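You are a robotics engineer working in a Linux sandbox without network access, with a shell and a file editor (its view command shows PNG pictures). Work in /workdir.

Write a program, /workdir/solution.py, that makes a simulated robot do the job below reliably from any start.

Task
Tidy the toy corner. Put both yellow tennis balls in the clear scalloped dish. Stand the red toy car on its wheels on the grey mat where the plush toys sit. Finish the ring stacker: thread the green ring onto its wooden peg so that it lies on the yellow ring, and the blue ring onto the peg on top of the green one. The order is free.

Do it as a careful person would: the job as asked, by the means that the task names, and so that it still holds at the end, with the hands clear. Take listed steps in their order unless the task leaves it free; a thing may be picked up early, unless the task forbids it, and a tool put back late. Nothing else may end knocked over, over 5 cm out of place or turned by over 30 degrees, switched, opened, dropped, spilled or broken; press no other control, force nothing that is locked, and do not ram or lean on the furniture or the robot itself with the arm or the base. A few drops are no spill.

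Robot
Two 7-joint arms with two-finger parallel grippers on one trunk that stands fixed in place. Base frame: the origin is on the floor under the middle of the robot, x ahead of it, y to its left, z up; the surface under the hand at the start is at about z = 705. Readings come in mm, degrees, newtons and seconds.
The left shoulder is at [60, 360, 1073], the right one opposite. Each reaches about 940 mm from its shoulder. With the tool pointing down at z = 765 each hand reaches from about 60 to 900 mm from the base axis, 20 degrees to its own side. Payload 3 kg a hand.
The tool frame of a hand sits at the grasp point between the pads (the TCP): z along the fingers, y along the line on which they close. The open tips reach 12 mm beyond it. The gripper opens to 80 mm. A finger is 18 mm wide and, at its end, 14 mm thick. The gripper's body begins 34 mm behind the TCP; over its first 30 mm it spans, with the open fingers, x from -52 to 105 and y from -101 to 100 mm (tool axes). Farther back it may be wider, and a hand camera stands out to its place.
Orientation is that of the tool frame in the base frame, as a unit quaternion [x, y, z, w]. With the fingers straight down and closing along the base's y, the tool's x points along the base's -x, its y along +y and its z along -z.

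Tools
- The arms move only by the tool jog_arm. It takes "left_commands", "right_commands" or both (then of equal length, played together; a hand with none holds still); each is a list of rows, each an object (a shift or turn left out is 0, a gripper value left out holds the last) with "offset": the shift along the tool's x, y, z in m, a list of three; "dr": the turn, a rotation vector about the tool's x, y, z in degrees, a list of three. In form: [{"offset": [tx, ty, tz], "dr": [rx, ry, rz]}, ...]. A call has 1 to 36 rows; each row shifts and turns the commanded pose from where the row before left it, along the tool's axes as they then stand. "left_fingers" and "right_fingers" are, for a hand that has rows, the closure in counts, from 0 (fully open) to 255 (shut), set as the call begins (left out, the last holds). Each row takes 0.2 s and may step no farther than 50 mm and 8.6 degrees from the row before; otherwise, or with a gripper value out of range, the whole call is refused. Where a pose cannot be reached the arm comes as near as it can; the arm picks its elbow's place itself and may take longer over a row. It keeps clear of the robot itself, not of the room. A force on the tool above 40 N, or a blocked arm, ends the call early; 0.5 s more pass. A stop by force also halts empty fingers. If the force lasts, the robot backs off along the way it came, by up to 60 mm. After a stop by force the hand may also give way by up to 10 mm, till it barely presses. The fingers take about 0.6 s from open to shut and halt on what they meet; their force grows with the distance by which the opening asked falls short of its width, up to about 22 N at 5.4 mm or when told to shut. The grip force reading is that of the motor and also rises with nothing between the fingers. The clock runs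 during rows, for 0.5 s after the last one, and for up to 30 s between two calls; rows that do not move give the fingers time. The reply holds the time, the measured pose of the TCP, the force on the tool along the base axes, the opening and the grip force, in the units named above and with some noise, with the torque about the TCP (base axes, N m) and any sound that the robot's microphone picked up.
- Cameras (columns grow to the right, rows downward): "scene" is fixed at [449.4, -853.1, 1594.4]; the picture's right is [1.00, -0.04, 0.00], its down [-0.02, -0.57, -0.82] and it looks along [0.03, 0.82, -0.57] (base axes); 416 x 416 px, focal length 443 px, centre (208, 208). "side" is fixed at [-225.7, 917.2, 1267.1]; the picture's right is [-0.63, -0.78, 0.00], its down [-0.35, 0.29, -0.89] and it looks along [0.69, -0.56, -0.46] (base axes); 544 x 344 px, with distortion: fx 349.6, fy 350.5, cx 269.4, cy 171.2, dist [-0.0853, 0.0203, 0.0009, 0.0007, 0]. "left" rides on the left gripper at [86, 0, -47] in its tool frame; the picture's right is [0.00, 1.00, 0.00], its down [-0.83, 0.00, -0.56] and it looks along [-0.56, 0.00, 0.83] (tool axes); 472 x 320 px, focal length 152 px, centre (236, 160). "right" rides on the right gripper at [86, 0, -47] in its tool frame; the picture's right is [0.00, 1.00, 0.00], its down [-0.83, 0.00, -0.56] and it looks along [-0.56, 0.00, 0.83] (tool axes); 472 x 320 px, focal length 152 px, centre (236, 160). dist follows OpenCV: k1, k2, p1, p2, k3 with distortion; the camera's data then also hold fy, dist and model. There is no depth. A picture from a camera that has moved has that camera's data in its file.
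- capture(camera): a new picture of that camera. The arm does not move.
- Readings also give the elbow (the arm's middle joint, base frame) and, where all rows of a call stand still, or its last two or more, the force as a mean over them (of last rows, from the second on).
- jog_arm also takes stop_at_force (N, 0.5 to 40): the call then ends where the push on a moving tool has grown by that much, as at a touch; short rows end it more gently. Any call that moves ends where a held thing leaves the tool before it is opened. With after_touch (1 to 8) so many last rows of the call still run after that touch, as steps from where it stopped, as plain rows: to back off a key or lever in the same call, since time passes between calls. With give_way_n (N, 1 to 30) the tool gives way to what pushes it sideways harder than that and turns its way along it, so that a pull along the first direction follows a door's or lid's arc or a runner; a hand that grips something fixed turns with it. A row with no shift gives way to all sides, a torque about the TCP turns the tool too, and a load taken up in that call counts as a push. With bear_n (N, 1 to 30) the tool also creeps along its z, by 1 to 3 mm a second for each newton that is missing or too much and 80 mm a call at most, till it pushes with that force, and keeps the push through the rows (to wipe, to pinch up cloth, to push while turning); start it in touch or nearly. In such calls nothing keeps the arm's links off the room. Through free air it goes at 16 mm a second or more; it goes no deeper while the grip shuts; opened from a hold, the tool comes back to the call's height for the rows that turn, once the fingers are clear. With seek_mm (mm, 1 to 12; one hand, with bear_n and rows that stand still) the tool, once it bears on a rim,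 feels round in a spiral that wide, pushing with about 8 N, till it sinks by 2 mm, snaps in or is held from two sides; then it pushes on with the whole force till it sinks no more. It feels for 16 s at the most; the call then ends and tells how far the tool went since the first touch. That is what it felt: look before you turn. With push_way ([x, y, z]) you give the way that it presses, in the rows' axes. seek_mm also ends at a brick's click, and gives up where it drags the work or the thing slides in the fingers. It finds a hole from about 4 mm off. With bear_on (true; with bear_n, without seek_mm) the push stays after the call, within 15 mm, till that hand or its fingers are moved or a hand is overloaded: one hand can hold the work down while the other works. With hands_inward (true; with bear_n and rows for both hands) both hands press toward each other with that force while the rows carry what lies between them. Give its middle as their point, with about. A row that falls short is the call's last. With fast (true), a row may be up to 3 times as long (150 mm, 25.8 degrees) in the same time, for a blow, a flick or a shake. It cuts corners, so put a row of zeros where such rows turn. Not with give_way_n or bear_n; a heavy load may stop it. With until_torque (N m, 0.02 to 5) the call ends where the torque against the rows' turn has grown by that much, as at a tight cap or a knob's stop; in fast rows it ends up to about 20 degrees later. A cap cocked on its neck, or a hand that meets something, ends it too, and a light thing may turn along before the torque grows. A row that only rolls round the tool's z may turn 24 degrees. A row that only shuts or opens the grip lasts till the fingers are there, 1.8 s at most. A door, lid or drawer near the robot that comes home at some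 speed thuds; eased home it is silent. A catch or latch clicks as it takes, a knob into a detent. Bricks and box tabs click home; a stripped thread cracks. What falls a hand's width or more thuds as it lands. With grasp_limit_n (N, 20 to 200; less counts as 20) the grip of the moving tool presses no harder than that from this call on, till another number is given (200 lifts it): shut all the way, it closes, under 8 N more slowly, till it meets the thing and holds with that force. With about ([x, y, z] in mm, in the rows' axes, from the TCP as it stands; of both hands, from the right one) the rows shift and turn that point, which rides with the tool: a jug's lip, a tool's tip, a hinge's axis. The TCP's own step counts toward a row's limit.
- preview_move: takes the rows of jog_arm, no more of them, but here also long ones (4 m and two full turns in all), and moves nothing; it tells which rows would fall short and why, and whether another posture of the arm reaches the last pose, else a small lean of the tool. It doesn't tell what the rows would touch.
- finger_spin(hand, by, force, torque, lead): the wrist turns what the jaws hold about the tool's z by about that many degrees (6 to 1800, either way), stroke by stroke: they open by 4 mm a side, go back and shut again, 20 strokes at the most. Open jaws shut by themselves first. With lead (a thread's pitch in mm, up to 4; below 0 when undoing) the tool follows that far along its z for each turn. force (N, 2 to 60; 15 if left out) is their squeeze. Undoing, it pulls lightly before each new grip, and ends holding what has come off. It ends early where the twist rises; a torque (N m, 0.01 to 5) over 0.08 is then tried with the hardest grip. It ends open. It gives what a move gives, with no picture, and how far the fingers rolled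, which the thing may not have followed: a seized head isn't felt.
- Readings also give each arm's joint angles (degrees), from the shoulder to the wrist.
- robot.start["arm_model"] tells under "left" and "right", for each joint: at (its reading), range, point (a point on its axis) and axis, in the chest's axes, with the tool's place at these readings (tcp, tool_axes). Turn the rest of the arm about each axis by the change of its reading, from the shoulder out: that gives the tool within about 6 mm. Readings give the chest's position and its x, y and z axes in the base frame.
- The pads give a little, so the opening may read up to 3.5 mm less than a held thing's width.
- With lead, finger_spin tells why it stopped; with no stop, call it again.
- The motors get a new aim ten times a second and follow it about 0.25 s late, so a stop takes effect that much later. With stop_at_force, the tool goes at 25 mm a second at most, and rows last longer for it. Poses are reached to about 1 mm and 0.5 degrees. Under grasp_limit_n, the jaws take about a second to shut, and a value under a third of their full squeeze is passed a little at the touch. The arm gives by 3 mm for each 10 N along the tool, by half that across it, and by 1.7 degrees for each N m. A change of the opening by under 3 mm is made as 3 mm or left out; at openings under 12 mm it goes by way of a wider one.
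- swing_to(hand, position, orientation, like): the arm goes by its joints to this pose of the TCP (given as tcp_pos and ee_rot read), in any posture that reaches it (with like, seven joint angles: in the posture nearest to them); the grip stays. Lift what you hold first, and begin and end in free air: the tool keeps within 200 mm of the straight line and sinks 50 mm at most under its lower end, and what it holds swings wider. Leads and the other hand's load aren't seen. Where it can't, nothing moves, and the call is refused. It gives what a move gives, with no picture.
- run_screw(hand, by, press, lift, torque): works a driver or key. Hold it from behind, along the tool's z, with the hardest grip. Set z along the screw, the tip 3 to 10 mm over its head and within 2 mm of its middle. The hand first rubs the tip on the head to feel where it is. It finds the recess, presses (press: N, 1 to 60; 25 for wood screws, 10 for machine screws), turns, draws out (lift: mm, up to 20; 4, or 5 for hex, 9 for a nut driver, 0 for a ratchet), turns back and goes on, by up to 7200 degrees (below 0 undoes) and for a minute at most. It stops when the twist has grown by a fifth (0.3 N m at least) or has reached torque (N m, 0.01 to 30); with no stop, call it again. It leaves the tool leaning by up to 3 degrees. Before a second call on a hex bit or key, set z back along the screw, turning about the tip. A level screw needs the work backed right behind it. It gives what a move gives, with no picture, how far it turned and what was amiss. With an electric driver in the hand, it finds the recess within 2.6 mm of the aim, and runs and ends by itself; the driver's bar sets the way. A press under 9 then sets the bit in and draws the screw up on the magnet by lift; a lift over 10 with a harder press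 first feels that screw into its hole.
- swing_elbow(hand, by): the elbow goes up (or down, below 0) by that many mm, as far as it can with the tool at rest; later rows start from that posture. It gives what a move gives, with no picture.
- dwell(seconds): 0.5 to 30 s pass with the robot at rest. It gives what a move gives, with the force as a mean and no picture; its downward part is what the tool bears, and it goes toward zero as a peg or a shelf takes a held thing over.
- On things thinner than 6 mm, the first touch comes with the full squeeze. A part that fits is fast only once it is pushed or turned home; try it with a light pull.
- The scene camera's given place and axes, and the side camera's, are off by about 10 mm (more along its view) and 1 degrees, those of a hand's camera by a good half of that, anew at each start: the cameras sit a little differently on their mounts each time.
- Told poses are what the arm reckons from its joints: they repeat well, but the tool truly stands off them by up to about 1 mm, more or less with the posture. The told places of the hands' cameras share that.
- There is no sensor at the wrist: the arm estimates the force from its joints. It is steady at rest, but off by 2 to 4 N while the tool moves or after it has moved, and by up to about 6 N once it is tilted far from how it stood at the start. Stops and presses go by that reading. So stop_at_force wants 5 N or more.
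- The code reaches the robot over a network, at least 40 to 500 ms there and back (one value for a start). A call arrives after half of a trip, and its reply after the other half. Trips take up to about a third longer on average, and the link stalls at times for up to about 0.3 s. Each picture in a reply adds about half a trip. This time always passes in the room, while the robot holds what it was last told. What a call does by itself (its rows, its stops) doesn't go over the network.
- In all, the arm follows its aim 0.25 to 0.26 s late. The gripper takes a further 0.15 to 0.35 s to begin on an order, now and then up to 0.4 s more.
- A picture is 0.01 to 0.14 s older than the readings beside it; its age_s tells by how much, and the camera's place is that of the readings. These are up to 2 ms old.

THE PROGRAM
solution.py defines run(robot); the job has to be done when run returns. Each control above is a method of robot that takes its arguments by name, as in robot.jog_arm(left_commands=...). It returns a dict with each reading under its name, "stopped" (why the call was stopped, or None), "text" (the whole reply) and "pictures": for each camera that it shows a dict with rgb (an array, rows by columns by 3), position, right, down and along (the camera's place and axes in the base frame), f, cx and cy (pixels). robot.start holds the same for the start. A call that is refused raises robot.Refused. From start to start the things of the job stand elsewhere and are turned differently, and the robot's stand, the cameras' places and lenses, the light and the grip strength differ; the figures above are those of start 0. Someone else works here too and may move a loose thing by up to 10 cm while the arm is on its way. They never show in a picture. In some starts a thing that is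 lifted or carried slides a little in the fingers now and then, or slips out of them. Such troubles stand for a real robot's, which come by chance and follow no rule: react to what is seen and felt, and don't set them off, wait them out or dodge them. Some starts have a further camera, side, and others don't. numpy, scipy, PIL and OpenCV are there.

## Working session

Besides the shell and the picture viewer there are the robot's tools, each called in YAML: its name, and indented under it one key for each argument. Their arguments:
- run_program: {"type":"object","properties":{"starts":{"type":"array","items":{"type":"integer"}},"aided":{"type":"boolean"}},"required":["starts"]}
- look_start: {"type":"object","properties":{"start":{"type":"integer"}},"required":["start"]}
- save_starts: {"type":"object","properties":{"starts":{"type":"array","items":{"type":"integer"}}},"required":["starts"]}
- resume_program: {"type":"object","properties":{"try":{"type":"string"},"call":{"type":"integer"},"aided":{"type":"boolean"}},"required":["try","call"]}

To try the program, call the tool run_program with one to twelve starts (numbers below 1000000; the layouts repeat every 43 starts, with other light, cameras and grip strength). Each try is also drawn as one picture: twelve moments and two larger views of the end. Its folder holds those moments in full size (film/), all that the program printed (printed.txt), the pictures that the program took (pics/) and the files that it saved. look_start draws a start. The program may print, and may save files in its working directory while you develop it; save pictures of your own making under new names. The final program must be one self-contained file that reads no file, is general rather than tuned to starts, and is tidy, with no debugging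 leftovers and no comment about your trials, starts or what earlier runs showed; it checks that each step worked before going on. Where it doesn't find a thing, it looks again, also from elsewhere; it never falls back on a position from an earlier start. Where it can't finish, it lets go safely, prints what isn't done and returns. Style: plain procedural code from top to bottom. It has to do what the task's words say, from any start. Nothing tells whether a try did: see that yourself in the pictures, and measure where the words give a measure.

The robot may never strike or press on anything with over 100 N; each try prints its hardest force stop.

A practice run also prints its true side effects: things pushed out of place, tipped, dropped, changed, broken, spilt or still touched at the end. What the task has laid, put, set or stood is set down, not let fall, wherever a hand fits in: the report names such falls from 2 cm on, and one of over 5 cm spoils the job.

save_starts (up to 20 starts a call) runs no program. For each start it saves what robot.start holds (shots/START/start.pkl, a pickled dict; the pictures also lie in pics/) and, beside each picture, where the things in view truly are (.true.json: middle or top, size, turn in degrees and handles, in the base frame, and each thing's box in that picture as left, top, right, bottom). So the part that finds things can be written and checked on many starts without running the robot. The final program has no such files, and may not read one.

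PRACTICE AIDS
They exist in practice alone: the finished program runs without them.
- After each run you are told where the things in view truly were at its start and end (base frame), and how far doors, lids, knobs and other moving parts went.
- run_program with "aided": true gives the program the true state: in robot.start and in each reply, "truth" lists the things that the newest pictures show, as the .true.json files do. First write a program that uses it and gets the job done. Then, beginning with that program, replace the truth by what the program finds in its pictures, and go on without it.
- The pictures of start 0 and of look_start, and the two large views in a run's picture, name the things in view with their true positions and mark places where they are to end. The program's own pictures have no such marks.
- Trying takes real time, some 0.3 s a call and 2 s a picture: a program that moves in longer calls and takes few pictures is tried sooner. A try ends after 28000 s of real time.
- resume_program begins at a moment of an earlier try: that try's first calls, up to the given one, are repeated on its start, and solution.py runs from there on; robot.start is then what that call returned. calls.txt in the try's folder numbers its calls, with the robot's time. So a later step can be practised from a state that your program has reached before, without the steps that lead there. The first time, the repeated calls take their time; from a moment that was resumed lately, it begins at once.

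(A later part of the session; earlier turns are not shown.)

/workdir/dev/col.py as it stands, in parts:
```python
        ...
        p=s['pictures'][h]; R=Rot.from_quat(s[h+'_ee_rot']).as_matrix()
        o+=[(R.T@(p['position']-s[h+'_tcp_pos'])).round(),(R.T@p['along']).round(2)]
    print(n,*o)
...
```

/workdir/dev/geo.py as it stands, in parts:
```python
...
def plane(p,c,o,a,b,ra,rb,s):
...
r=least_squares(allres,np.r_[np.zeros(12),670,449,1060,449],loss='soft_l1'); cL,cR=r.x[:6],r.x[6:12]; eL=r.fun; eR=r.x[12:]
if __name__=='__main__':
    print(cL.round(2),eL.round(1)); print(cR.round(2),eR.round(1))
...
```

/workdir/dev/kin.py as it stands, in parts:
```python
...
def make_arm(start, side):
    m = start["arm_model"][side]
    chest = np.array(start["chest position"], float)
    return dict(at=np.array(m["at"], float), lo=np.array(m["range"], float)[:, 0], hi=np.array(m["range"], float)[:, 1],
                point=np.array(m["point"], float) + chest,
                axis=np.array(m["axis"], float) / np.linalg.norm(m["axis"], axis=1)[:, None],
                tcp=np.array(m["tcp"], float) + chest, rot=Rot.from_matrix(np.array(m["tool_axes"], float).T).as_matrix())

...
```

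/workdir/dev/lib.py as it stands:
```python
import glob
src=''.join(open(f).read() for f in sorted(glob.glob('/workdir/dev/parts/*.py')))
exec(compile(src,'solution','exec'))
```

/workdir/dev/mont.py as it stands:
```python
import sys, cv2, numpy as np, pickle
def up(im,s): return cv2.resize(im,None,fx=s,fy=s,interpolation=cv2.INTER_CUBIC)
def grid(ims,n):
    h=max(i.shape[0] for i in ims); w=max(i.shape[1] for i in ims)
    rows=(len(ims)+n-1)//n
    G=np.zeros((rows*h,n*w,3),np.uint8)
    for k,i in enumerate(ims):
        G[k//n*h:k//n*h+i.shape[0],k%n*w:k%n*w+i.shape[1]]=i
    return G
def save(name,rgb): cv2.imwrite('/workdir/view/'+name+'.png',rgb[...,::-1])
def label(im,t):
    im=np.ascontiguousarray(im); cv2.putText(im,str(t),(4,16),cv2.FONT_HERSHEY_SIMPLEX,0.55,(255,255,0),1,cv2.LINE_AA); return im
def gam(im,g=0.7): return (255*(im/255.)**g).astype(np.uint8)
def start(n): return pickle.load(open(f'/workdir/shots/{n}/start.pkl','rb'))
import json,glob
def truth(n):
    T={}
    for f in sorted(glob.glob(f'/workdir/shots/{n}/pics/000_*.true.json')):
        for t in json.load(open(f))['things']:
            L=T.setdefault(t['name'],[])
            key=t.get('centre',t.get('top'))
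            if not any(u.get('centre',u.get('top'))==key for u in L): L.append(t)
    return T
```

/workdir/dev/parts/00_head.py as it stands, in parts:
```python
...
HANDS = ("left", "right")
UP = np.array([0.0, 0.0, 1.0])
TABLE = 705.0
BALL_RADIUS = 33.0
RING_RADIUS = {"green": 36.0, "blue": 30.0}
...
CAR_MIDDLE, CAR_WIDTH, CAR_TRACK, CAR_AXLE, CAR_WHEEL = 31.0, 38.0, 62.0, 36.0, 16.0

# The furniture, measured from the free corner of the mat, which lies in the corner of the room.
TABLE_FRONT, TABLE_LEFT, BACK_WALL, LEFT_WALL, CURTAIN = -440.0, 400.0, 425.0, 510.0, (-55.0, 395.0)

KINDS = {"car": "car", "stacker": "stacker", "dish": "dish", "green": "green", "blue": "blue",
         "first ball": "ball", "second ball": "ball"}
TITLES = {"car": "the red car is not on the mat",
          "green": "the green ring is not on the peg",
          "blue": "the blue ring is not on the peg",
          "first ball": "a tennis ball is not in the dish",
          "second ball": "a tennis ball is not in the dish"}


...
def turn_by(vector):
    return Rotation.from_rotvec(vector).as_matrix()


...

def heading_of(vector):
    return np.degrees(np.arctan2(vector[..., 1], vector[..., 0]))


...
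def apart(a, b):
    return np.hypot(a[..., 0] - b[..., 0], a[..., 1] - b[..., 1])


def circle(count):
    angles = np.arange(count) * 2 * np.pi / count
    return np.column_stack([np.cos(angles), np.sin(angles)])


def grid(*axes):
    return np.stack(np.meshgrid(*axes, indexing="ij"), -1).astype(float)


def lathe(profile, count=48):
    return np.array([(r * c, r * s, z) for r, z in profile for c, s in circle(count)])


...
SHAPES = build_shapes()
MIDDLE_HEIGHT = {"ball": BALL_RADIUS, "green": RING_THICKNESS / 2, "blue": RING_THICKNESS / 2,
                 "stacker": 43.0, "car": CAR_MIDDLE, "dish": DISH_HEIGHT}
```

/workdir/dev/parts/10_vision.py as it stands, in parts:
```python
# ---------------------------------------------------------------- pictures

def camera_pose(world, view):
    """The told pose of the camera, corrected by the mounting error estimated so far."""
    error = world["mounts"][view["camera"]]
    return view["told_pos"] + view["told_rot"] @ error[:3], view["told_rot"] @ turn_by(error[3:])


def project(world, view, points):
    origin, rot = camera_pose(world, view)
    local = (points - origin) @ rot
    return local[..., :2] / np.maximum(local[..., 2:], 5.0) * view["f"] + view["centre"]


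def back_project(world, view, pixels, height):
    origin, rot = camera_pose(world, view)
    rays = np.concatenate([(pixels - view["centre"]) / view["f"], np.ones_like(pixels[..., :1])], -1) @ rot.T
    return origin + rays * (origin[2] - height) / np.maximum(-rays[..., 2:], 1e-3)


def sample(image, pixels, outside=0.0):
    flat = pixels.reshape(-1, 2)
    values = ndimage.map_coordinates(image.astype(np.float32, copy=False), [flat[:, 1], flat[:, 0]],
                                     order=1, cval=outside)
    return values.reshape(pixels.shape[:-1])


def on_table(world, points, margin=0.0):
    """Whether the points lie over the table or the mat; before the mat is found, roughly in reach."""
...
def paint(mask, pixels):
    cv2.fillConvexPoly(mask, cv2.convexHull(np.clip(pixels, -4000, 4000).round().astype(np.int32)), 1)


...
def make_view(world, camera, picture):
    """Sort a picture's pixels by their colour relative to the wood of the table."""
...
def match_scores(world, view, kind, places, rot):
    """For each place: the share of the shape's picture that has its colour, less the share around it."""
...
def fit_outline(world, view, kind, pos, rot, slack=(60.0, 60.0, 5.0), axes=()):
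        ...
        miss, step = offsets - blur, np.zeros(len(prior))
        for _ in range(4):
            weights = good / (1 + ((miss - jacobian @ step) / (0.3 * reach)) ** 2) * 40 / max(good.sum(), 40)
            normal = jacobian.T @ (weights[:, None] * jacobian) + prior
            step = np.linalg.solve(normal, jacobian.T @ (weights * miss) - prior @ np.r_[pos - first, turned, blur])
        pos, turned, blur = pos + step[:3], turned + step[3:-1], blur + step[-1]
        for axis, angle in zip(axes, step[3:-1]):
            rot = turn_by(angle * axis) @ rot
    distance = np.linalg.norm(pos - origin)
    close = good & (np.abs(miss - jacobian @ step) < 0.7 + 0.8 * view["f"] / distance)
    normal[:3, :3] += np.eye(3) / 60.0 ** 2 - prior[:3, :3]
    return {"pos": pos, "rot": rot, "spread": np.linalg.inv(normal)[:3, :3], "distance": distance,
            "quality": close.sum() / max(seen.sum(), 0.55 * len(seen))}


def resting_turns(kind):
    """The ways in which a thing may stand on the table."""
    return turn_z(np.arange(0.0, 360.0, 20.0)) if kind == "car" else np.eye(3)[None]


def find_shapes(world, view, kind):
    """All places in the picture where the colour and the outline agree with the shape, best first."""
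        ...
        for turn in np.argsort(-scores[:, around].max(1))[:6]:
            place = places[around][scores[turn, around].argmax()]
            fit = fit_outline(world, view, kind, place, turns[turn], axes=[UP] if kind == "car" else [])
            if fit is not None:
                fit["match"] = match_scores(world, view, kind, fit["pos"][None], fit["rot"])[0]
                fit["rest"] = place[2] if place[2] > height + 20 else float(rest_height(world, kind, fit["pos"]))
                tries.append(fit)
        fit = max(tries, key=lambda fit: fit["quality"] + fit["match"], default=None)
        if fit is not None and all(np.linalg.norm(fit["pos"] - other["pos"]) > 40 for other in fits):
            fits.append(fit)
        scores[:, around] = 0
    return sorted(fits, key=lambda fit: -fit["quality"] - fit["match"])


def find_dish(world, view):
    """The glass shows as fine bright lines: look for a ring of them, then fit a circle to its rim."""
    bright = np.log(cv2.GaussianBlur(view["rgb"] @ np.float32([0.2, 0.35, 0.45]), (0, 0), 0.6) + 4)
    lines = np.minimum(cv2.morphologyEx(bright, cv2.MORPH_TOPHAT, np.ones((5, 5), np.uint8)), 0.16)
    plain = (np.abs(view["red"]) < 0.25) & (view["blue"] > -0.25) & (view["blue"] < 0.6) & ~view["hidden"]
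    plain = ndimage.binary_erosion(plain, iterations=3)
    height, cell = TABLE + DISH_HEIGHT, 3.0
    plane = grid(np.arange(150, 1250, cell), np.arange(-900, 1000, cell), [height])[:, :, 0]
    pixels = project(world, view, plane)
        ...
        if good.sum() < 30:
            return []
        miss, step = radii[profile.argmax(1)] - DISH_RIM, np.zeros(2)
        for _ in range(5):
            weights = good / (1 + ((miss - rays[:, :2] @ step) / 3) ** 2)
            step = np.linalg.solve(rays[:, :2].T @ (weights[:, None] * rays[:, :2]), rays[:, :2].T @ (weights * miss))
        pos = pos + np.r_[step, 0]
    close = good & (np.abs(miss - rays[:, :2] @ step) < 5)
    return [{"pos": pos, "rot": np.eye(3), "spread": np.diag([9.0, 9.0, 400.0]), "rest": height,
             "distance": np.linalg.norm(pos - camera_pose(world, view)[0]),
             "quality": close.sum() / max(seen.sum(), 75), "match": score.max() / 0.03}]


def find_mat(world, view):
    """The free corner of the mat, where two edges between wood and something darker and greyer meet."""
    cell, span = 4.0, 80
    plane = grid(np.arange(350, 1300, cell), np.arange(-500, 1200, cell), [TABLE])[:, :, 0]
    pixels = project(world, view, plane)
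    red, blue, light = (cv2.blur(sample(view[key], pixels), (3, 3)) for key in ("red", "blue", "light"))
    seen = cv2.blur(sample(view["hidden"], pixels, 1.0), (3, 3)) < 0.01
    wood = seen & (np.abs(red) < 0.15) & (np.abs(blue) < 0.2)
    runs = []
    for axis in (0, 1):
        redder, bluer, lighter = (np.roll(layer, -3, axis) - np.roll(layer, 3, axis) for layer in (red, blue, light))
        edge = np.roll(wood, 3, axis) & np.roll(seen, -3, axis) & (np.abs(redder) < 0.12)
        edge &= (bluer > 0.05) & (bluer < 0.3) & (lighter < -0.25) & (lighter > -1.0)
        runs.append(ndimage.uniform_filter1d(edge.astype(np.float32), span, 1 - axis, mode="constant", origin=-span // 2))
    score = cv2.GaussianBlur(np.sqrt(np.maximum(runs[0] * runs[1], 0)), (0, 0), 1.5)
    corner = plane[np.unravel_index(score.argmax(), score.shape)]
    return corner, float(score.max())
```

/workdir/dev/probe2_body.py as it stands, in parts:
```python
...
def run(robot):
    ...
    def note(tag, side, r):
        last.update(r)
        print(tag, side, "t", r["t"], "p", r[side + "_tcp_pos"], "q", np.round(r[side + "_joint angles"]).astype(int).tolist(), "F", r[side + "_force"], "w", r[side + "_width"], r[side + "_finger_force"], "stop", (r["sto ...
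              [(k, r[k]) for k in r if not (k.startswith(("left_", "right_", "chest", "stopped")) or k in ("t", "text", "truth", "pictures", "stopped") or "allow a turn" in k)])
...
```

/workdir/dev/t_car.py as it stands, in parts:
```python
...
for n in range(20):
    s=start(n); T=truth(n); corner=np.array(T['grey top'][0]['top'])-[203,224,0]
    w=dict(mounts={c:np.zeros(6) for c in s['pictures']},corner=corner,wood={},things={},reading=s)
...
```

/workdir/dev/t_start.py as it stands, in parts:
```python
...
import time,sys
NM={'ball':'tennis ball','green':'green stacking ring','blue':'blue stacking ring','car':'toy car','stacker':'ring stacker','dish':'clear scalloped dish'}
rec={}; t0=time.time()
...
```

```bash
cd /workdir/dev; python3 - <<'EOF'
p='parts/10_vision.py'
s=open(p).read()
s=s.replace('''def resting_turns(kind):''','''def silhouette(world, view, parts, pos, rot):
    mask = np.zeros(view["hidden"].shape, np.uint8)
    for part in parts:
        paint(mask, project(world, view, pos + part @ rot.T))
    return mask > 0


def is_car(world, view, fit):
    """Other red toys reach out beyond the car's outline, or are red where its wheels would be."""
    body = silhouette(world, view, SHAPES["car"][0], fit["pos"], fit["rot"])
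    blobs = ndimage.label(view["masks"]["car"] & ~view["hidden"])[0]
    red = np.isin(blobs, np.setdiff1d(blobs[body], 0))
    if not (red & body).any() or (red & ~ndimage.binary_dilation(body, iterations=2)).sum() > 0.12 * body.sum():
        return False
    near = np.sign((camera_pose(world, view)[0] - fit["pos"]) @ fit["rot"][:, 1])
    hubs = np.array([(x + 9 * c, near * CAR_TRACK / 2, CAR_WHEEL + 9 * s - CAR_MIDDLE)
                     for x in (-CAR_AXLE, CAR_AXLE) for c, s in circle(8)])
    pixels = project(world, view, fit["pos"] + hubs @ fit["rot"].T)
    wheels = sample(view["strength"]["car"], pixels)
    return np.percentile(wheels, 40) < 0.35 * np.median(view["strength"]["car"][red & body])


def resting_turns(kind):''')
s=s.replace('''        if fit is not None and all(np.linalg.norm(fit["pos"] - other["pos"]) > 40 for other in fits):
            fits.append(fit)
        scores[:, around] = 0
''','''        fresh = fit is not None and all(np.linalg.norm(fit["pos"] - other["pos"]) > 40 for other in fits)
        if fresh and (kind != "car" or is_car(world, view, fit)):
            fits.append(fit)
        scores[:, around] = 0
''')
s=s.replace('''    return [{"pos": pos, "rot": np.eye(3), "spread": np.diag([9.0, 9.0, 400.0]), "rest": height,
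             "distance": np.linalg.norm(pos - camera_pose(world, view)[0]),
             "quality": close.sum() / max(seen.sum(), 75), "match": score.max() / 0.03}]
''','''    return [plane_fit(world, view, pos, 3.0, close.sum() / max(seen.sum(), 75))]
''')
s=s.replace('''    corner = plane[np.unravel_index(score.argmax(), score.shape)]
    return corner, float(score.max())
''','''    return [plane_fit(world, view, plane[np.unravel_index(score.argmax(), score.shape)], 7.0, score.max())]
''')
s=s.replace('''def find_dish(world, view):''','''def plane_fit(world, view, pos, error, quality):
    """A find whose height was taken as given, so that it tells nothing of the distance."""
    ray = pos - camera_pose(world, view)[0]
    return {"pos": pos, "rot": np.eye(3), "spread": error ** 2 * np.eye(3) + 0.1 * np.outer(ray, ray),
            "rest": pos[2], "distance": np.linalg.norm(ray), "quality": float(quality), "match": 1.0}


def find_dish(world, view):''')
open(p,'w').write(s)

p='parts/00_head.py'
s=open(p).read()
s=s.replace('''KINDS = {"car": "car", "stacker": "stacker", "dish": "dish", "green": "green", "blue": "blue",
         "first ball": "ball", "second ball": "ball"}
TITLES = {"car": "the red car is not on the mat",
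          "green": "the green ring is not on the peg",
          "blue": "the blue ring is not on the peg",
          "first ball": "a tennis ball is not in the dish",
          "second ball": "a tennis ball is not in the dish"}
''','''# How much of a thing's outline has to be found in a picture for it to count as seen.
LEAST_QUALITY = {"mat": 0.3, "dish": 0.42, "stacker": 0.55, "car": 0.6, "ball": 0.45, "green": 0.45, "blue": 0.55}
JOBS = {"car": "the red car is not on the mat",
        "green": "the green ring is not on the peg",
        "blue": "the blue ring is not on the peg",
        "ball": "the two tennis balls are not both in the dish"}
''')
s=s.replace('''def heading_of(vector):''','''def cross_matrix(vectors):
    return np.cross(np.eye(3), vectors[..., None, :])


def heading_of(vector):''')
open(p,'w').write(s)
EOF
cat > parts/15_tmp.py <<'EOF'
EOF
rm parts/15_tmp.py
cat > parts/20_track.py <<'EOF'
# ---------------------------------------------------------------- keeping track of things

def hand_pose(world, side):
    reading = world["reading"]
    return np.array(reading[side + "_tcp_pos"], float), Rotation.from_quat(reading[side + "_ee_rot"]).as_matrix()


def calibrate(world):
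    """Adjust the cameras' mounts and the places of things together, so that all sightings agree."""
    cameras, anchors, sightings = list(world["mounts"]), world["anchors"], world["sightings"]
    camera = np.array([cameras.index(sighting["camera"]) for sighting in sightings])
    anchor, told_pos, told_rot, seen, weight = (np.array([sighting[key] for sighting in sightings])
                                                for key in ("anchor", "told_pos", "told_rot", "local", "weight"))
    doubt = [(4, 4, 7, 0.011, 0.011, 0.011) if name in HANDS else (12, 12, 20, 0.02, 0.02, 0.02) for name in cameras]
    split, rows = 6 * len(cameras), np.arange(len(sightings))[:, None]
    prior = 1 / np.square(np.r_[np.ravel(doubt), np.tile((500, 500, 0.7), len(anchors))])
    wanted = np.r_[np.zeros(split), np.ravel([(*spot["pos"][:2], spot["rest"]) for spot in anchors])]
    state = np.r_[np.ravel(list(world["mounts"].values())), np.ravel([spot["pos"] for spot in anchors])]
    for _ in range(10):
        mounts, places = state[:split].reshape(-1, 6), state[split:].reshape(-1, 3)
        twist = turn_by(mounts[camera, 3:])
        told = np.einsum("ni,nij->nj", places[anchor] - told_pos, told_rot) - mounts[camera, :3]
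        local = np.einsum("ni,nij->nj", told, twist)
        miss = np.einsum("nij,nj->ni", weight, local - seen)
        slopes = weight @ np.concatenate([-twist.swapaxes(1, 2), cross_matrix(local), (told_rot @ twist).swapaxes(1, 2)], 2)
        columns = np.hstack([6 * camera[:, None] + np.arange(6), split + 3 * anchor[:, None] + np.arange(3)])
        jacobian = np.zeros((len(sightings), len(state), 3))
        jacobian[rows, columns] = slopes.swapaxes(1, 2)
        jacobian = jacobian.swapaxes(1, 2).reshape(-1, len(state))
        trust = np.repeat(1 / (1 + np.sum(miss ** 2, 1) / 6), 3)
        normal = jacobian.T @ (trust[:, None] * jacobian) + np.diag(prior)
        state = state - np.linalg.solve(normal, jacobian.T @ (trust * miss.ravel()) + prior * (state - wanted))
    world["mounts"] = dict(zip(cameras, state[:split].reshape(-1, 6)))
    for spot, place in zip(anchors, state[split:].reshape(-1, 3)):
        spot["pos"] = place
    for sighting, error in zip(sightings, np.linalg.norm(miss, axis=1)):
        sighting["error"] = error


def anchor_anew(world, track, pos, rest):
    """Begin a new series of sightings for a thing that is new or has moved."""
    world["anchors"].append({"pos": np.array(pos, float), "rest": rest})
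    track.update(anchor=len(world["anchors"]) - 1, pos=np.array(pos, float), nearest=np.inf)


def looks_gone(world, view, track):
    """Whether the picture shows the thing's last place clearly, and without the thing."""
    pixels = project(world, view, track["pos"] + 20 * np.column_stack([circle(8), np.zeros(8)]))
    if sample(view["hidden"], pixels, 1.0).max() > 0:
        return False
    return track["kind"] not in SHAPES or match_scores(world, view, track["kind"], track["pos"][None], track["rot"])[0] < 0.3


def note_fits(world, view, kind, fits):
    """Give each find to the known thing that it belongs to, or else make it a new one."""
    tracks = [track for track in world["tracks"] if track["kind"] == kind]
    origin, camera = camera_pose(world, view)
    noted = []
    for fit in sorted(fits, key=lambda fit: min((apart(fit["pos"], t["pos"]) for t in tracks), default=0)):
        track = min(tracks, key=lambda track: apart(fit["pos"], track["pos"]), default=None)
        gap = np.inf if track is None else apart(fit["pos"], track["pos"])
        same = gap < 15 + 0.05 * (fit["distance"] + (0 if track is None else min(track["nearest"], 1500)))
        if same or (gap < 170 and fit["distance"] < 600 and looks_gone(world, view, track)):
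            tracks = [other for other in tracks if other is not track]
        else:
            track = {"kind": kind, "belief": 0.0, "rot": fit["rot"]}
            world["tracks"].append(track)
        if not same or fit["rest"] != world["anchors"][track["anchor"]]["rest"]:
            anchor_anew(world, track, fit["pos"], fit["rest"])
        local = (fit["pos"] - origin) @ camera
        spread = camera.T @ fit["spread"] @ camera + 0.015 ** 2 * np.outer(local, local)
        spread += (0.4 + 0.3 * fit["distance"] / view["f"]) ** 2 * np.eye(3)
        sighting = {key: view[key] for key in ("camera", "told_pos", "told_rot")}
        sighting.update(anchor=track["anchor"], local=local, weight=np.linalg.cholesky(np.linalg.inv(spread)).T)
        world["sightings"].append(sighting)
        track["belief"] += (fit["quality"] - LEAST_QUALITY[kind] + 0.05) * min(1.0, 400 / fit["distance"]) ** 2
        noted.append((track, fit, sighting))
    for track in tracks:
        distance = np.linalg.norm(track["pos"] - origin)
        if distance < 450 and kind != "mat" and looks_gone(world, view, track):
            track["belief"] *= 0.5
    return noted


def rank_tracks(world):
    """The most believed track of each kind is the thing itself; of balls there are two."""
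    ranked = sorted(world["tracks"], key=lambda track: -track["belief"])
    world["things"] = {track["kind"]: track for track in ranked[::-1]}
    world["balls"] = [track for track in ranked if track["kind"] == "ball"][:2]
    world["corner"] = world["things"]["mat"]["pos"] if "mat" in world["things"] else None


def study(world, view):
    """Find all things in a view, and bring the calibration and their places up to date."""
    world["views"].append(view)
    for kind, least in LEAST_QUALITY.items():
        finder = {"mat": find_mat, "dish": find_dish}.get(kind)
        fits = finder(world, view) if finder else find_shapes(world, view, kind)
        noted = note_fits(world, view, kind, [fit for fit in fits if fit["quality"] >= least and fit["match"] > 0.4])
        if not noted:
            continue
        calibrate(world)
        for track, fit, sighting in noted:
            origin, camera = camera_pose(world, view)
            ray = camera @ sighting["local"]
            place = origin + ray * (fit["rest"] - origin[2]) / ray[2]
            if sighting["error"] > 5 and fit["distance"] < 500 and kind != "mat":
                anchor_anew(world, track, place, fit["rest"])
                sighting["anchor"] = track["anchor"]
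            if fit["distance"] < max(300, track["nearest"]):
                track["rot"] = fit["rot"]
            track.update(view=view, nearest=min(track["nearest"], fit["distance"]),
                         close=place if fit["distance"] < 280 and kind != "mat" else None)
        for track in world["tracks"]:
            fresh = track.get("view") is view and track["close"] is not None
            track["pos"] = track["close"] if fresh else world["anchors"][track["anchor"]]["pos"]
        rank_tracks(world)
    rank_tracks(world)


EOF
cat > t_track.py <<'EOF'
from lib import *
from mont import start,truth,pickle
import time,sys
np.set_printoptions(suppress=True,linewidth=170,precision=2)
NM={'ball':'tennis ball','green':'green stacking ring','blue':'blue stacking ring','car':'toy car','stacker':'ring stacker','dish':'clear scalloped dish'}
def new_world(s): return dict(mounts={c:np.zeros(6) for c in s['pictures']},corner=None,wood={},things={},reading=s,tracks=[],anchors=[],sightings=[],views=[],balls=[])
def report(w,T):
    out=[]
    corner=np.array(T['grey top'][0]['top'])-[203,224,0]
    out.append('mat %s'%(None if w['corner'] is None else (w['corner']-corner)[:2].round(0)))
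    for k in NM:
        for t in (w['balls'] if k=='ball' else [w['things'][k]] if k in w['things'] else []):
            e=min((apart(t['pos'],np.array(u['centre'])) for u in T[NM[k]]))
            out.append('%s %.1f'%(k[:2],e))
    return ' '.join(out)+' n=%d'%len(w['tracks'])
if __name__=='__main__':
  t0=time.time()
  for n in range(20):
    s=start(n); T=truth(n); w=new_world(s)
    for c in ('left','right','scene','side')[:int(sys.argv[1])]:
        study(w,make_view(w,c,s['pictures'][c]))
    print(n,report(w,T), 'wall-tcp',int(T['grey top'][0]['top'][1]-224+540-s['left_tcp_pos'][1]),np.round(s['left_tcp_pos']),np.round(s['right_tcp_pos']))
  print(time.time()-t0)
EOF
python3 t_track.py 3
```

```text
0 mat [6. 2.] ba 5.7 ba 6.3 gr 3.3 bl 1.7 ca 8.1 st 3.8 di 2.7 n=8 wall-tcp 431 [394. 544. 998.] [ 636.   19. 1004.]
1 mat [ 3. -0.] ba 6.4 ba 7.1 gr 5.6 bl 2.5 ca 1.5 st 3.3 di 1.1 n=8 wall-tcp 454 [ 480.   70. 1044.] [ 573. -345. 1058.]
2 mat [-1.  1.] ba 0.5 ba 1.0 gr 2.6 bl 2.0 ca 2.3 st 1.3 di 3.0 n=8 wall-tcp 439 [ 368.  534. 1076.] [541.  20. 995.]
3 mat [-1. -3.] ba 3.5 ba 3.5 gr 5.3 bl 5.3 ca 3.4 st 6.0 di 8.2 n=8 wall-tcp 408 [ 308.  467. 1097.] [ 477.   90. 1058.]
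4 mat [ 4. -4.] ba 7.7 gr 7.1 bl 7.6 ca 7.8 st 6.8 di 7.5 n=7 wall-tcp 497 [ 595.  227. 1020.] [ 600. -222. 1034.]
5 mat [-5.  1.] ba 6.1 ba 5.5 gr 6.1 bl 4.5 ca 4.7 st 6.1 di 7.7 n=8 wall-tcp 368 [ 531.  405. 1086.] [ 523. -136. 1020.]
6 mat [ 6. -2.] ba 9.8 ba 9.2 gr 2.1 bl 3.5 ca 6.8 st 3.2 di 2.1 n=9 wall-tcp 330 [ 487.  444. 1057.] [ 406.  -53. 1090.]
7 mat [-2.  0.] ba 1.2 ba 2.5 gr 2.9 bl 4.3 ca 2.1 st 4.5 di 4.8 n=9 wall-tcp 367 [ 489.  156. 1060.] [ 607. -304. 1003.]
8 mat [-5.  4.] ba 4.2 ba 4.7 gr 4.2 bl 3.8 ca 8.3 st 7.5 di 6.1 n=8 wall-tcp 325 [388. 549. 991.] [ 409.   35. 1097.]
9 mat [-6.  2.] ba 6.9 ba 8.8 gr 5.1 bl 0.9 ca 561.5 st 1.7 di 6.0 n=9 wall-tcp 436 [ 531.  188. 1054.] [ 644. -270. 1003.]
10 mat [2. 8.] ba 14.1 ba 14.5 gr 4.5 bl 0.6 ca 10.3 st 3.2 di 8.5 n=8 wall-tcp 353 [ 450.  472. 1015.] [ 408.   40. 1093.]
11 mat [-0.  0.] ba 5.7 ba 5.5 gr 2.9 bl 1.6 ca 1.2 st 1.2 di 5.3 n=9 wall-tcp 320 [ 474.  203. 1057.] [ 531. -342.  988.]
12 mat [1. 4.] ba 7.3 ba 6.8 gr 6.3 bl 2.6 ca 2.7 st 0.4 di 3.6 n=8 wall-tcp 297 [ 470.  276. 1027.] [ 642. -224. 1031.]
13 mat [ 7. -0.] ba 5.8 ba 2.9 gr 3.9 bl 3.9 ca 4.6 st 2.8 di 4.3 n=8 wall-tcp 498 [ 450.  277. 1078.] [ 529. -114. 1037.]
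14 mat [1. 4.] ba 5.6 ba 6.5 gr 1.8 bl 2.6 ca 5.4 st 1.1 di 1.9 n=9 wall-tcp 374 [ 683.  149. 1000.] [ 408. -320.  995.]
15 mat [ -2. -73.] ba 4.5 ba 5.7 gr 6.9 bl 7.1 ca 6.1 st 7.5 di 7.6 n=8 wall-tcp 369 [ 650.  154. 1073.] [ 450. -313. 1040.]
16 mat [-1. -1.] ba 9.9 ba 4.2 gr 3.6 bl 5.3 ca 2.5 st 4.9 di 5.0 n=8 wall-tcp 310 [590. 214. 990.] [ 548. -208. 1052.]
17 mat [-5.  1.] ba 5.0 gr 11.5 bl 8.4 ca 2.6 st 6.3 di 8.6 n=8 wall-tcp 326 [ 553.  298. 1061.] [ 668. -170. 1046.]
18 mat [2. 1.] ba 4.3 ba 1.3 gr 6.5 bl 8.2 ca 8.0 st 5.0 di 5.3 n=9 wall-tcp 467 [ 406.   58. 1095.] [ 380. -418. 1030.]
19 mat [-3.  3.] ba 1.1 ba 0.5 gr 3.1 bl 3.2 st 5.9 di 5.6 n=7 wall-tcp 455 [ 442.  319. 1036.] [ 514.  -87. 1042.]
24.90736699104309
```

```bash
cd /workdir/dev; python3 - <<'EOF'
p='parts/20_track.py'
s=open(p).read()
s=s.replace('''{"pos": np.array(pos, float), "rest": rest})''','''{"pos": np.array(pos, float), "rest": rest, "track": track})''')
s=s.replace('''    tracks = [track for track in world["tracks"] if track["kind"] == kind]
''','''    tracks = [track for track in world["tracks"] if track["kind"] == kind and not is_held(world, track)]
''')
s=s.replace('''def calibrate(world):''','''def is_held(world, thing):
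    return world["load"] is not None and world["load"]["thing"] is thing


def calibrate(world):''')
s=s.replace('''    world["views"].append(view)
    for kind''','''    if view["camera"] in HANDS:
        world["views"].append(view)
    for kind''')
s+='''def real_things(world):
    return [thing for kind, thing in world["things"].items() if kind not in ("mat", "ball")] + world["balls"]


'''
open(p,'w').write(s)
p='parts/00_head.py'
s=open(p).read()
s=s.replace('''# The furniture, measured''','''# The room that each thing takes up: its height against the distance from its middle (for the car, its axis).
BULK = {"ball": [(0, 66), (17, 62), (28, 51), (34, 33)],
        "green": [(0, 18), (37, 18)],
        "blue": [(0, 18), (31, 18)],
        "stacker": [(0, 144), (10, 144), (11, 106), (31, 106), (49, 52), (61, 20)],
        "dish": [(0, 7), (62, 7), (102, 30), (114, 30)],
        "car": [(0, 62), (20, 62), (24, 35), (37, 33)]}

# The furniture, measured''')
s=s.replace('''TABLE_FRONT, TABLE_LEFT, BACK_WALL, LEFT_WALL, CURTAIN = -440.0, 400.0, 425.0, 510.0, (-55.0, 395.0)
''','''TABLE_FRONT, TABLE_LEFT, BACK_WALL, LEFT_WALL = -440.0, 400.0, 425.0, 520.0
CURTAIN, PLUSH_TOYS = (-55.0, 395.0), (250.0, 115.0)
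''')
s+='''MAP_CELL = 4.0
MAP = grid(np.arange(-320, 1280, MAP_CELL), np.arange(-1000, 1040, MAP_CELL))
MAP_LEVELS = (8, 14, 19, 25, 31, 36, 44, 53, 63, 68, 80, 94, 107, 125, 146, 170, 280, 430, 2000)
MAP_RADII = np.array([12, 15, 19, 24, 30, 37, 45, 55, 66, 80, 96, 120])
VOXELS = grid(np.arange(200, 1160, 8), np.arange(-904, 1000, 8), TABLE + np.arange(12, 160, 12))


'''
open(p,'w').write(s)
EOF
cat > parts/30_room.py <<'EOF'
# ---------------------------------------------------------------- free space

def count_votes(world, view):
    """Each voxel gets a vote for being free where bare table shows behind it, and against where it doesn't."""
    bare = (np.abs(view["red"]) < 0.17) & (view["blue"] > -0.24) & (view["blue"] < 0.32)
    useful = on_table(world, back_project(world, view, view["pixels"], TABLE)) & ~view["hidden"]
    things = real_things(world)
    for spot in world["anchors"]:
        kind = spot["track"]["kind"]
        if any(spot["track"] is thing for thing in things):
            radius, top = BULK[kind][-1][0] + (40 if kind == "car" else 6), max(height for _, height in BULK[kind])
            hull = lathe([(radius, 0), (radius, top / 2), (25 if kind == "stacker" else radius, top + 4)], 12)
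            useful &= ~silhouette(world, view, [hull], spot["pos"] - MIDDLE_HEIGHT[kind] * UP, np.eye(3))
    verdict = np.where(useful, ndimage.binary_erosion(bare) + 2 * ~bare, 0).astype(np.uint8)
    origin = camera_pose(world, view)[0]
    near = (apart(VOXELS, origin) < 520) & (VOXELS[..., 2] < origin[2] - 40)
    pixels = project(world, view, VOXELS[near])
    votes = ndimage.map_coordinates(verdict, [pixels[:, 1], pixels[:, 0]], order=0)
    world["free votes"][near] += votes == 1
    world["full votes"][near] += votes == 2


def clutter_heights(world):
    """A height map of the toys that are not part of the job."""
    while world["views"]:
        count_votes(world, world["views"].pop())
    full = (world["full votes"] >= 2) & (world["free votes"] <= 0.1 * world["full votes"])
    full = ndimage.binary_opening(full, np.ones((2, 2, 1)))
    heights = ndimage.maximum_filter((full * (VOXELS[..., 2] - TABLE + 10)).max(2), 3)
    cells = (MAP - VOXELS[0, 0, 0, :2]) / 8
    return ndimage.map_coordinates(heights, [cells[..., 0], cells[..., 1]], order=0)


def height_map(world, without):
    """The height above the table of everything in the room, but for the things named."""
    heights = clutter_heights(world)
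    heights[MAP[..., 0] < 200] = 44
    for arm in world["arms"].values():
        heights[apart(MAP, arm["points"][0]) < 90] = 430
    if world["corner"] is not None:
        x, y = np.moveaxis(MAP - world["corner"][:2], -1, 0)
        heights[(x > PLUSH_TOYS[0]) & (y > PLUSH_TOYS[1])] = 280
        heights[(x > BACK_WALL) | (y > LEFT_WALL) | ((x > CURTAIN[0]) & (y > CURTAIN[1]))] = 2000
    for thing in real_things(world):
        if not any(thing is other for other in without):
            offsets = MAP - thing["pos"][:2]
            if thing["kind"] == "car":
                axis = thing["rot"][:2, 0]
                offsets = offsets - np.clip(offsets @ axis, -32, 32)[..., None] * axis
            radii, tops = np.array(BULK[thing["kind"]], float).T
            foot = max(0.0, round(thing["pos"][2] - MIDDLE_HEIGHT[thing["kind"]] - TABLE - 0.4))
            heights = np.maximum(heights, np.interp(np.linalg.norm(offsets, axis=-1), radii, tops + foot, right=0))
    return heights


def floor_maps(world, *without):
    """For spheres of several sizes: how low their middles may go at each place. The table is left out."""
    heights = height_map(world, without)
    floors = np.zeros((len(MAP_RADII), *heights.shape), np.float32)
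    for below, level in zip((0, *MAP_LEVELS), MAP_LEVELS):
        gaps = cv2.distanceTransform((heights <= below).astype(np.uint8), cv2.DIST_L2, 5) * MAP_CELL
        for floor, radius in zip(floors, MAP_RADII):
            near = gaps < radius
            floor[near] = np.maximum(floor[near], TABLE + level + np.sqrt(radius ** 2 - gaps[near] ** 2))
    return floors


def lift_needed(floors, spheres, margin):
    """How far a body of spheres (x, y, z, radius) has to rise to keep the margin; below zero if it has room."""
    size = np.minimum(np.searchsorted(MAP_RADII, spheres[..., 3] + margin), len(MAP_RADII) - 1)
    cells = np.clip(np.round((spheres[..., :2] - MAP[0, 0]) / MAP_CELL), 0, np.array(MAP.shape[:2]) - 1).astype(int)
    return (floors[size, cells[..., 0], cells[..., 1]] - spheres[..., 2]).max(-1)


def tightness(floors, spheres):
    """A cost for little room round a body, infinite where it would touch something."""
    tight = [lift_needed(floors, spheres, margin) > 0 for margin in (2, 7, 14, 26)]
    return np.where(tight[0], np.inf, 4.0 * tight[1] + 2.0 * tight[2] + 0.7 * tight[3])


def place_spheres(spheres, pos, rot):
    centres = pos[..., None, :] + spheres[..., :3] @ np.swapaxes(rot, -1, -2)
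    return np.concatenate([centres, np.broadcast_to(spheres[..., 3:], (*centres.shape[:-1], 1))], -1)


def hand_spheres(opening):
    """Spheres that cover the fingers, the palm, the camera and the wrist, in the tool frame."""
    fingers = [(0, side * (opening / 2 + out), z, radius)
               for side in (-1, 1) for out, z, radius in ((6, 4, 10), (9, -10, 11), (15, -25, 14))]
    palm = [(x, y, -48, 16) for x in (-9, 9) for y in range(-88, 89, 22)] + [(0, y, -75, 32) for y in range(-70, 71, 35)]
    camera = [(-38, -12, -62, 20), (-38, 12, -62, 20), (94, 0, -66, 22), (60, 0, -82, 16), (30, 0, -95, 20)]
    return np.array(fingers + palm + camera + [(0, 0, -120, 52), (0, 0, -165, 52), (0, 0, -207, 56), (0, 0, -245, 52)], float)


def load_spheres(kind):
    """Spheres that cover a thing, round its middle."""
    if kind == "ball":
        return np.array([(0, 0, 0, BALL_RADIUS)])
    if kind == "car":
        return np.array([(x, y, -13, 21) for x in (-42, 0, 42) for y in (-12, 12)] + [(-9, 0, 10, 24)], float)
    return np.array([(0, 0, 2, 11)] + [(*spot, 2, 11) for spot in circle(12) * (RING_RADIUS[kind] - 10)], float)


# ---------------------------------------------------------------- the arms' joints

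def make_arm(start, side):
    model, chest = start["arm_model"][side], np.array(start["chest position"], float)
    axes = np.array(model["axis"], float)
    return {"at": np.array(model["at"], float), "range": np.array(model["range"], float).T,
            "points": np.array(model["point"], float) + chest, "axes": axes / np.linalg.norm(axes, axis=1)[:, None],
            "tcp": np.array(model["tcp"], float) + chest,
            "rot": Rotation.from_matrix(np.array(model["tool_axes"], float).T).as_matrix()}


def joints(world, side):
    return np.array(world["reading"][side + "_joint angles"], float)


def forward(arm, angles):
    """The tool's place and axes, and each joint's point and axis, for any number of postures."""
    turns = np.radians(angles - arm["at"])[..., None, None]
    spin = cross_matrix(arm["axes"])
    turns = np.eye(3) + np.sin(turns) * spin + (1 - np.cos(turns)) * (spin @ spin)
    rot, shift = np.broadcast_to(np.eye(3), (*angles.shape[:-1], 3, 3)), 0.0
    points, axes = [], []
    for joint, (point, axis) in enumerate(zip(arm["points"], arm["axes"])):
        points.append(rot @ point + shift)
        axes.append(rot @ axis)
        rot = rot @ turns[..., joint, :, :]
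        shift = points[-1] - rot @ point
    return rot @ arm["tcp"] + shift, rot @ arm["rot"], np.stack(points, -2), np.stack(axes, -2)


def solve_joints(arm, pos, rot, angles, steps, settle=0):
    """Move each posture to its tool pose, in the first steps also untwisting the arm. Tells which ones got there."""
    for step in range(steps + 1):
        tcp, tool, points, axes = forward(arm, angles)
        miss = np.hstack([(pos - tcp) / 300, Rotation.from_matrix(rot @ tool.swapaxes(1, 2)).as_rotvec()])
        if step == steps:
            return angles, np.linalg.norm(miss, axis=1) < 0.006
        slopes = np.concatenate([np.cross(axes, tcp[:, None] - points) / 300, axes], 2)
        damping = (0.05 * np.sum(miss ** 2, 1) + 1e-5)[:, None, None] * np.eye(6)
        inverse = slopes @ np.linalg.inv(slopes.swapaxes(1, 2) @ slopes + damping)
        change = inverse @ miss[..., None]
        if step < settle:
            low, high = arm["range"]
            ease = np.clip(angles, low + 25, high - 25) - angles - angles * (0, 0, 0.3, 0, 0.08, 0, 0)
            ease = np.radians(0.6 * ease)[..., None]
            change = change + ease - inverse @ (slopes.swapaxes(1, 2) @ ease)
        change = change[..., 0] * np.minimum(1, 0.4 / (np.abs(change).max(1) + 1e-9))
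        angles = np.clip(angles + np.degrees(change), arm["range"][0] + 4, arm["range"][1] - 4)


def find_postures(arm, pos, rot):
    """Postures for tool poses, from several first guesses. Returns the index of each one's pose, and its angles."""
    wrists = np.array([(0, 50, roll) for roll in (-175, -110, -40, 30, 95)] + [(-75, 30, -120), (75, 30, -120), (-75, 30, 30), (75, 30, 30)])
    index = np.repeat(np.arange(len(pos)), len(wrists))
    base = heading_of(pos - 200 * rot[:, :, 2] - arm["points"][0]) * np.sign(arm["axes"][0, 2])
    guesses = np.column_stack([base[index], np.tile((25, 0, 100), (len(index), 1)), np.tile(wrists, (len(pos), 1))])
    angles, reached = solve_joints(arm, pos[index], rot[index], guesses, 36, settle=26)
    index, angles = index[reached], angles[reached]
    distinct = np.unique(np.column_stack([index, np.round(angles / 25)]), axis=0, return_index=True)[1]
    return index[distinct], angles[distinct]


def trace(arm, angles, positions, rots):
    """Follow paths of tool poses from the given postures. Returns the postures, and which paths were followed."""
    postures, followed = [], True
    for step in range(positions.shape[1]):
        angles, reached = solve_joints(arm, positions[:, step], rots[:, step], angles, 4)
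        postures.append(angles)
        followed = followed & reached
    return np.stack(postures, 1), followed


def arm_spheres(arm, angles):
    """Spheres that cover the elbow, the forearm and the wrist."""
    _, _, points, axes = forward(arm, angles)
    elbow, wrist = points[..., 3, :], points[..., 4, :]
    centres = [points[..., 2, :], (wrist + points[..., 6, :]) / 2]
    centres += [elbow + share * (wrist - elbow) for share in (0.25, 0.5, 0.75)]
    centres += [centre + side * 48 * axes[..., joint, :] for centre, joint in ((elbow, 3), (wrist, 5)) for side in (-1, 1)]
    centres = np.stack(centres, -2)
    return np.concatenate([centres, np.full((*centres.shape[:-1], 1), 64.0)], -1)


def strain(arm, floors, angles):
    """A cost for postures near a joint's stop, at full stretch, twisted, or close to the room."""
    slack = np.minimum(angles - arm["range"][0], arm["range"][1] - angles)
    cost = (np.clip(1 - slack / 22, 0, 1) ** 2).sum(-1) * 6 + np.clip((55 - angles[..., 3]) / 25, 0, 2) ** 2 * 2
    cost += (np.abs(angles[..., 2]) / 70) ** 2 + (np.abs(angles[..., 4]) / 130) ** 2
    spheres = arm_spheres(arm, angles)
    touching = (lift_needed(floors, spheres, 12) > 0) | ((spheres[..., 2] - spheres[..., 3]).min(-1) < TABLE + 15)
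    return np.where(touching, np.inf, cost + 3.0 * (lift_needed(floors, spheres, 50) > 0))


EOF
python3 -c "
from lib import *
print(cross_matrix(np.array([1.,2,3]))@np.array([0.,1,0]), np.cross([1,2,3],[0,1,0]))"
```

```text
[-3.  0.  1.] [-3  0  1]
```

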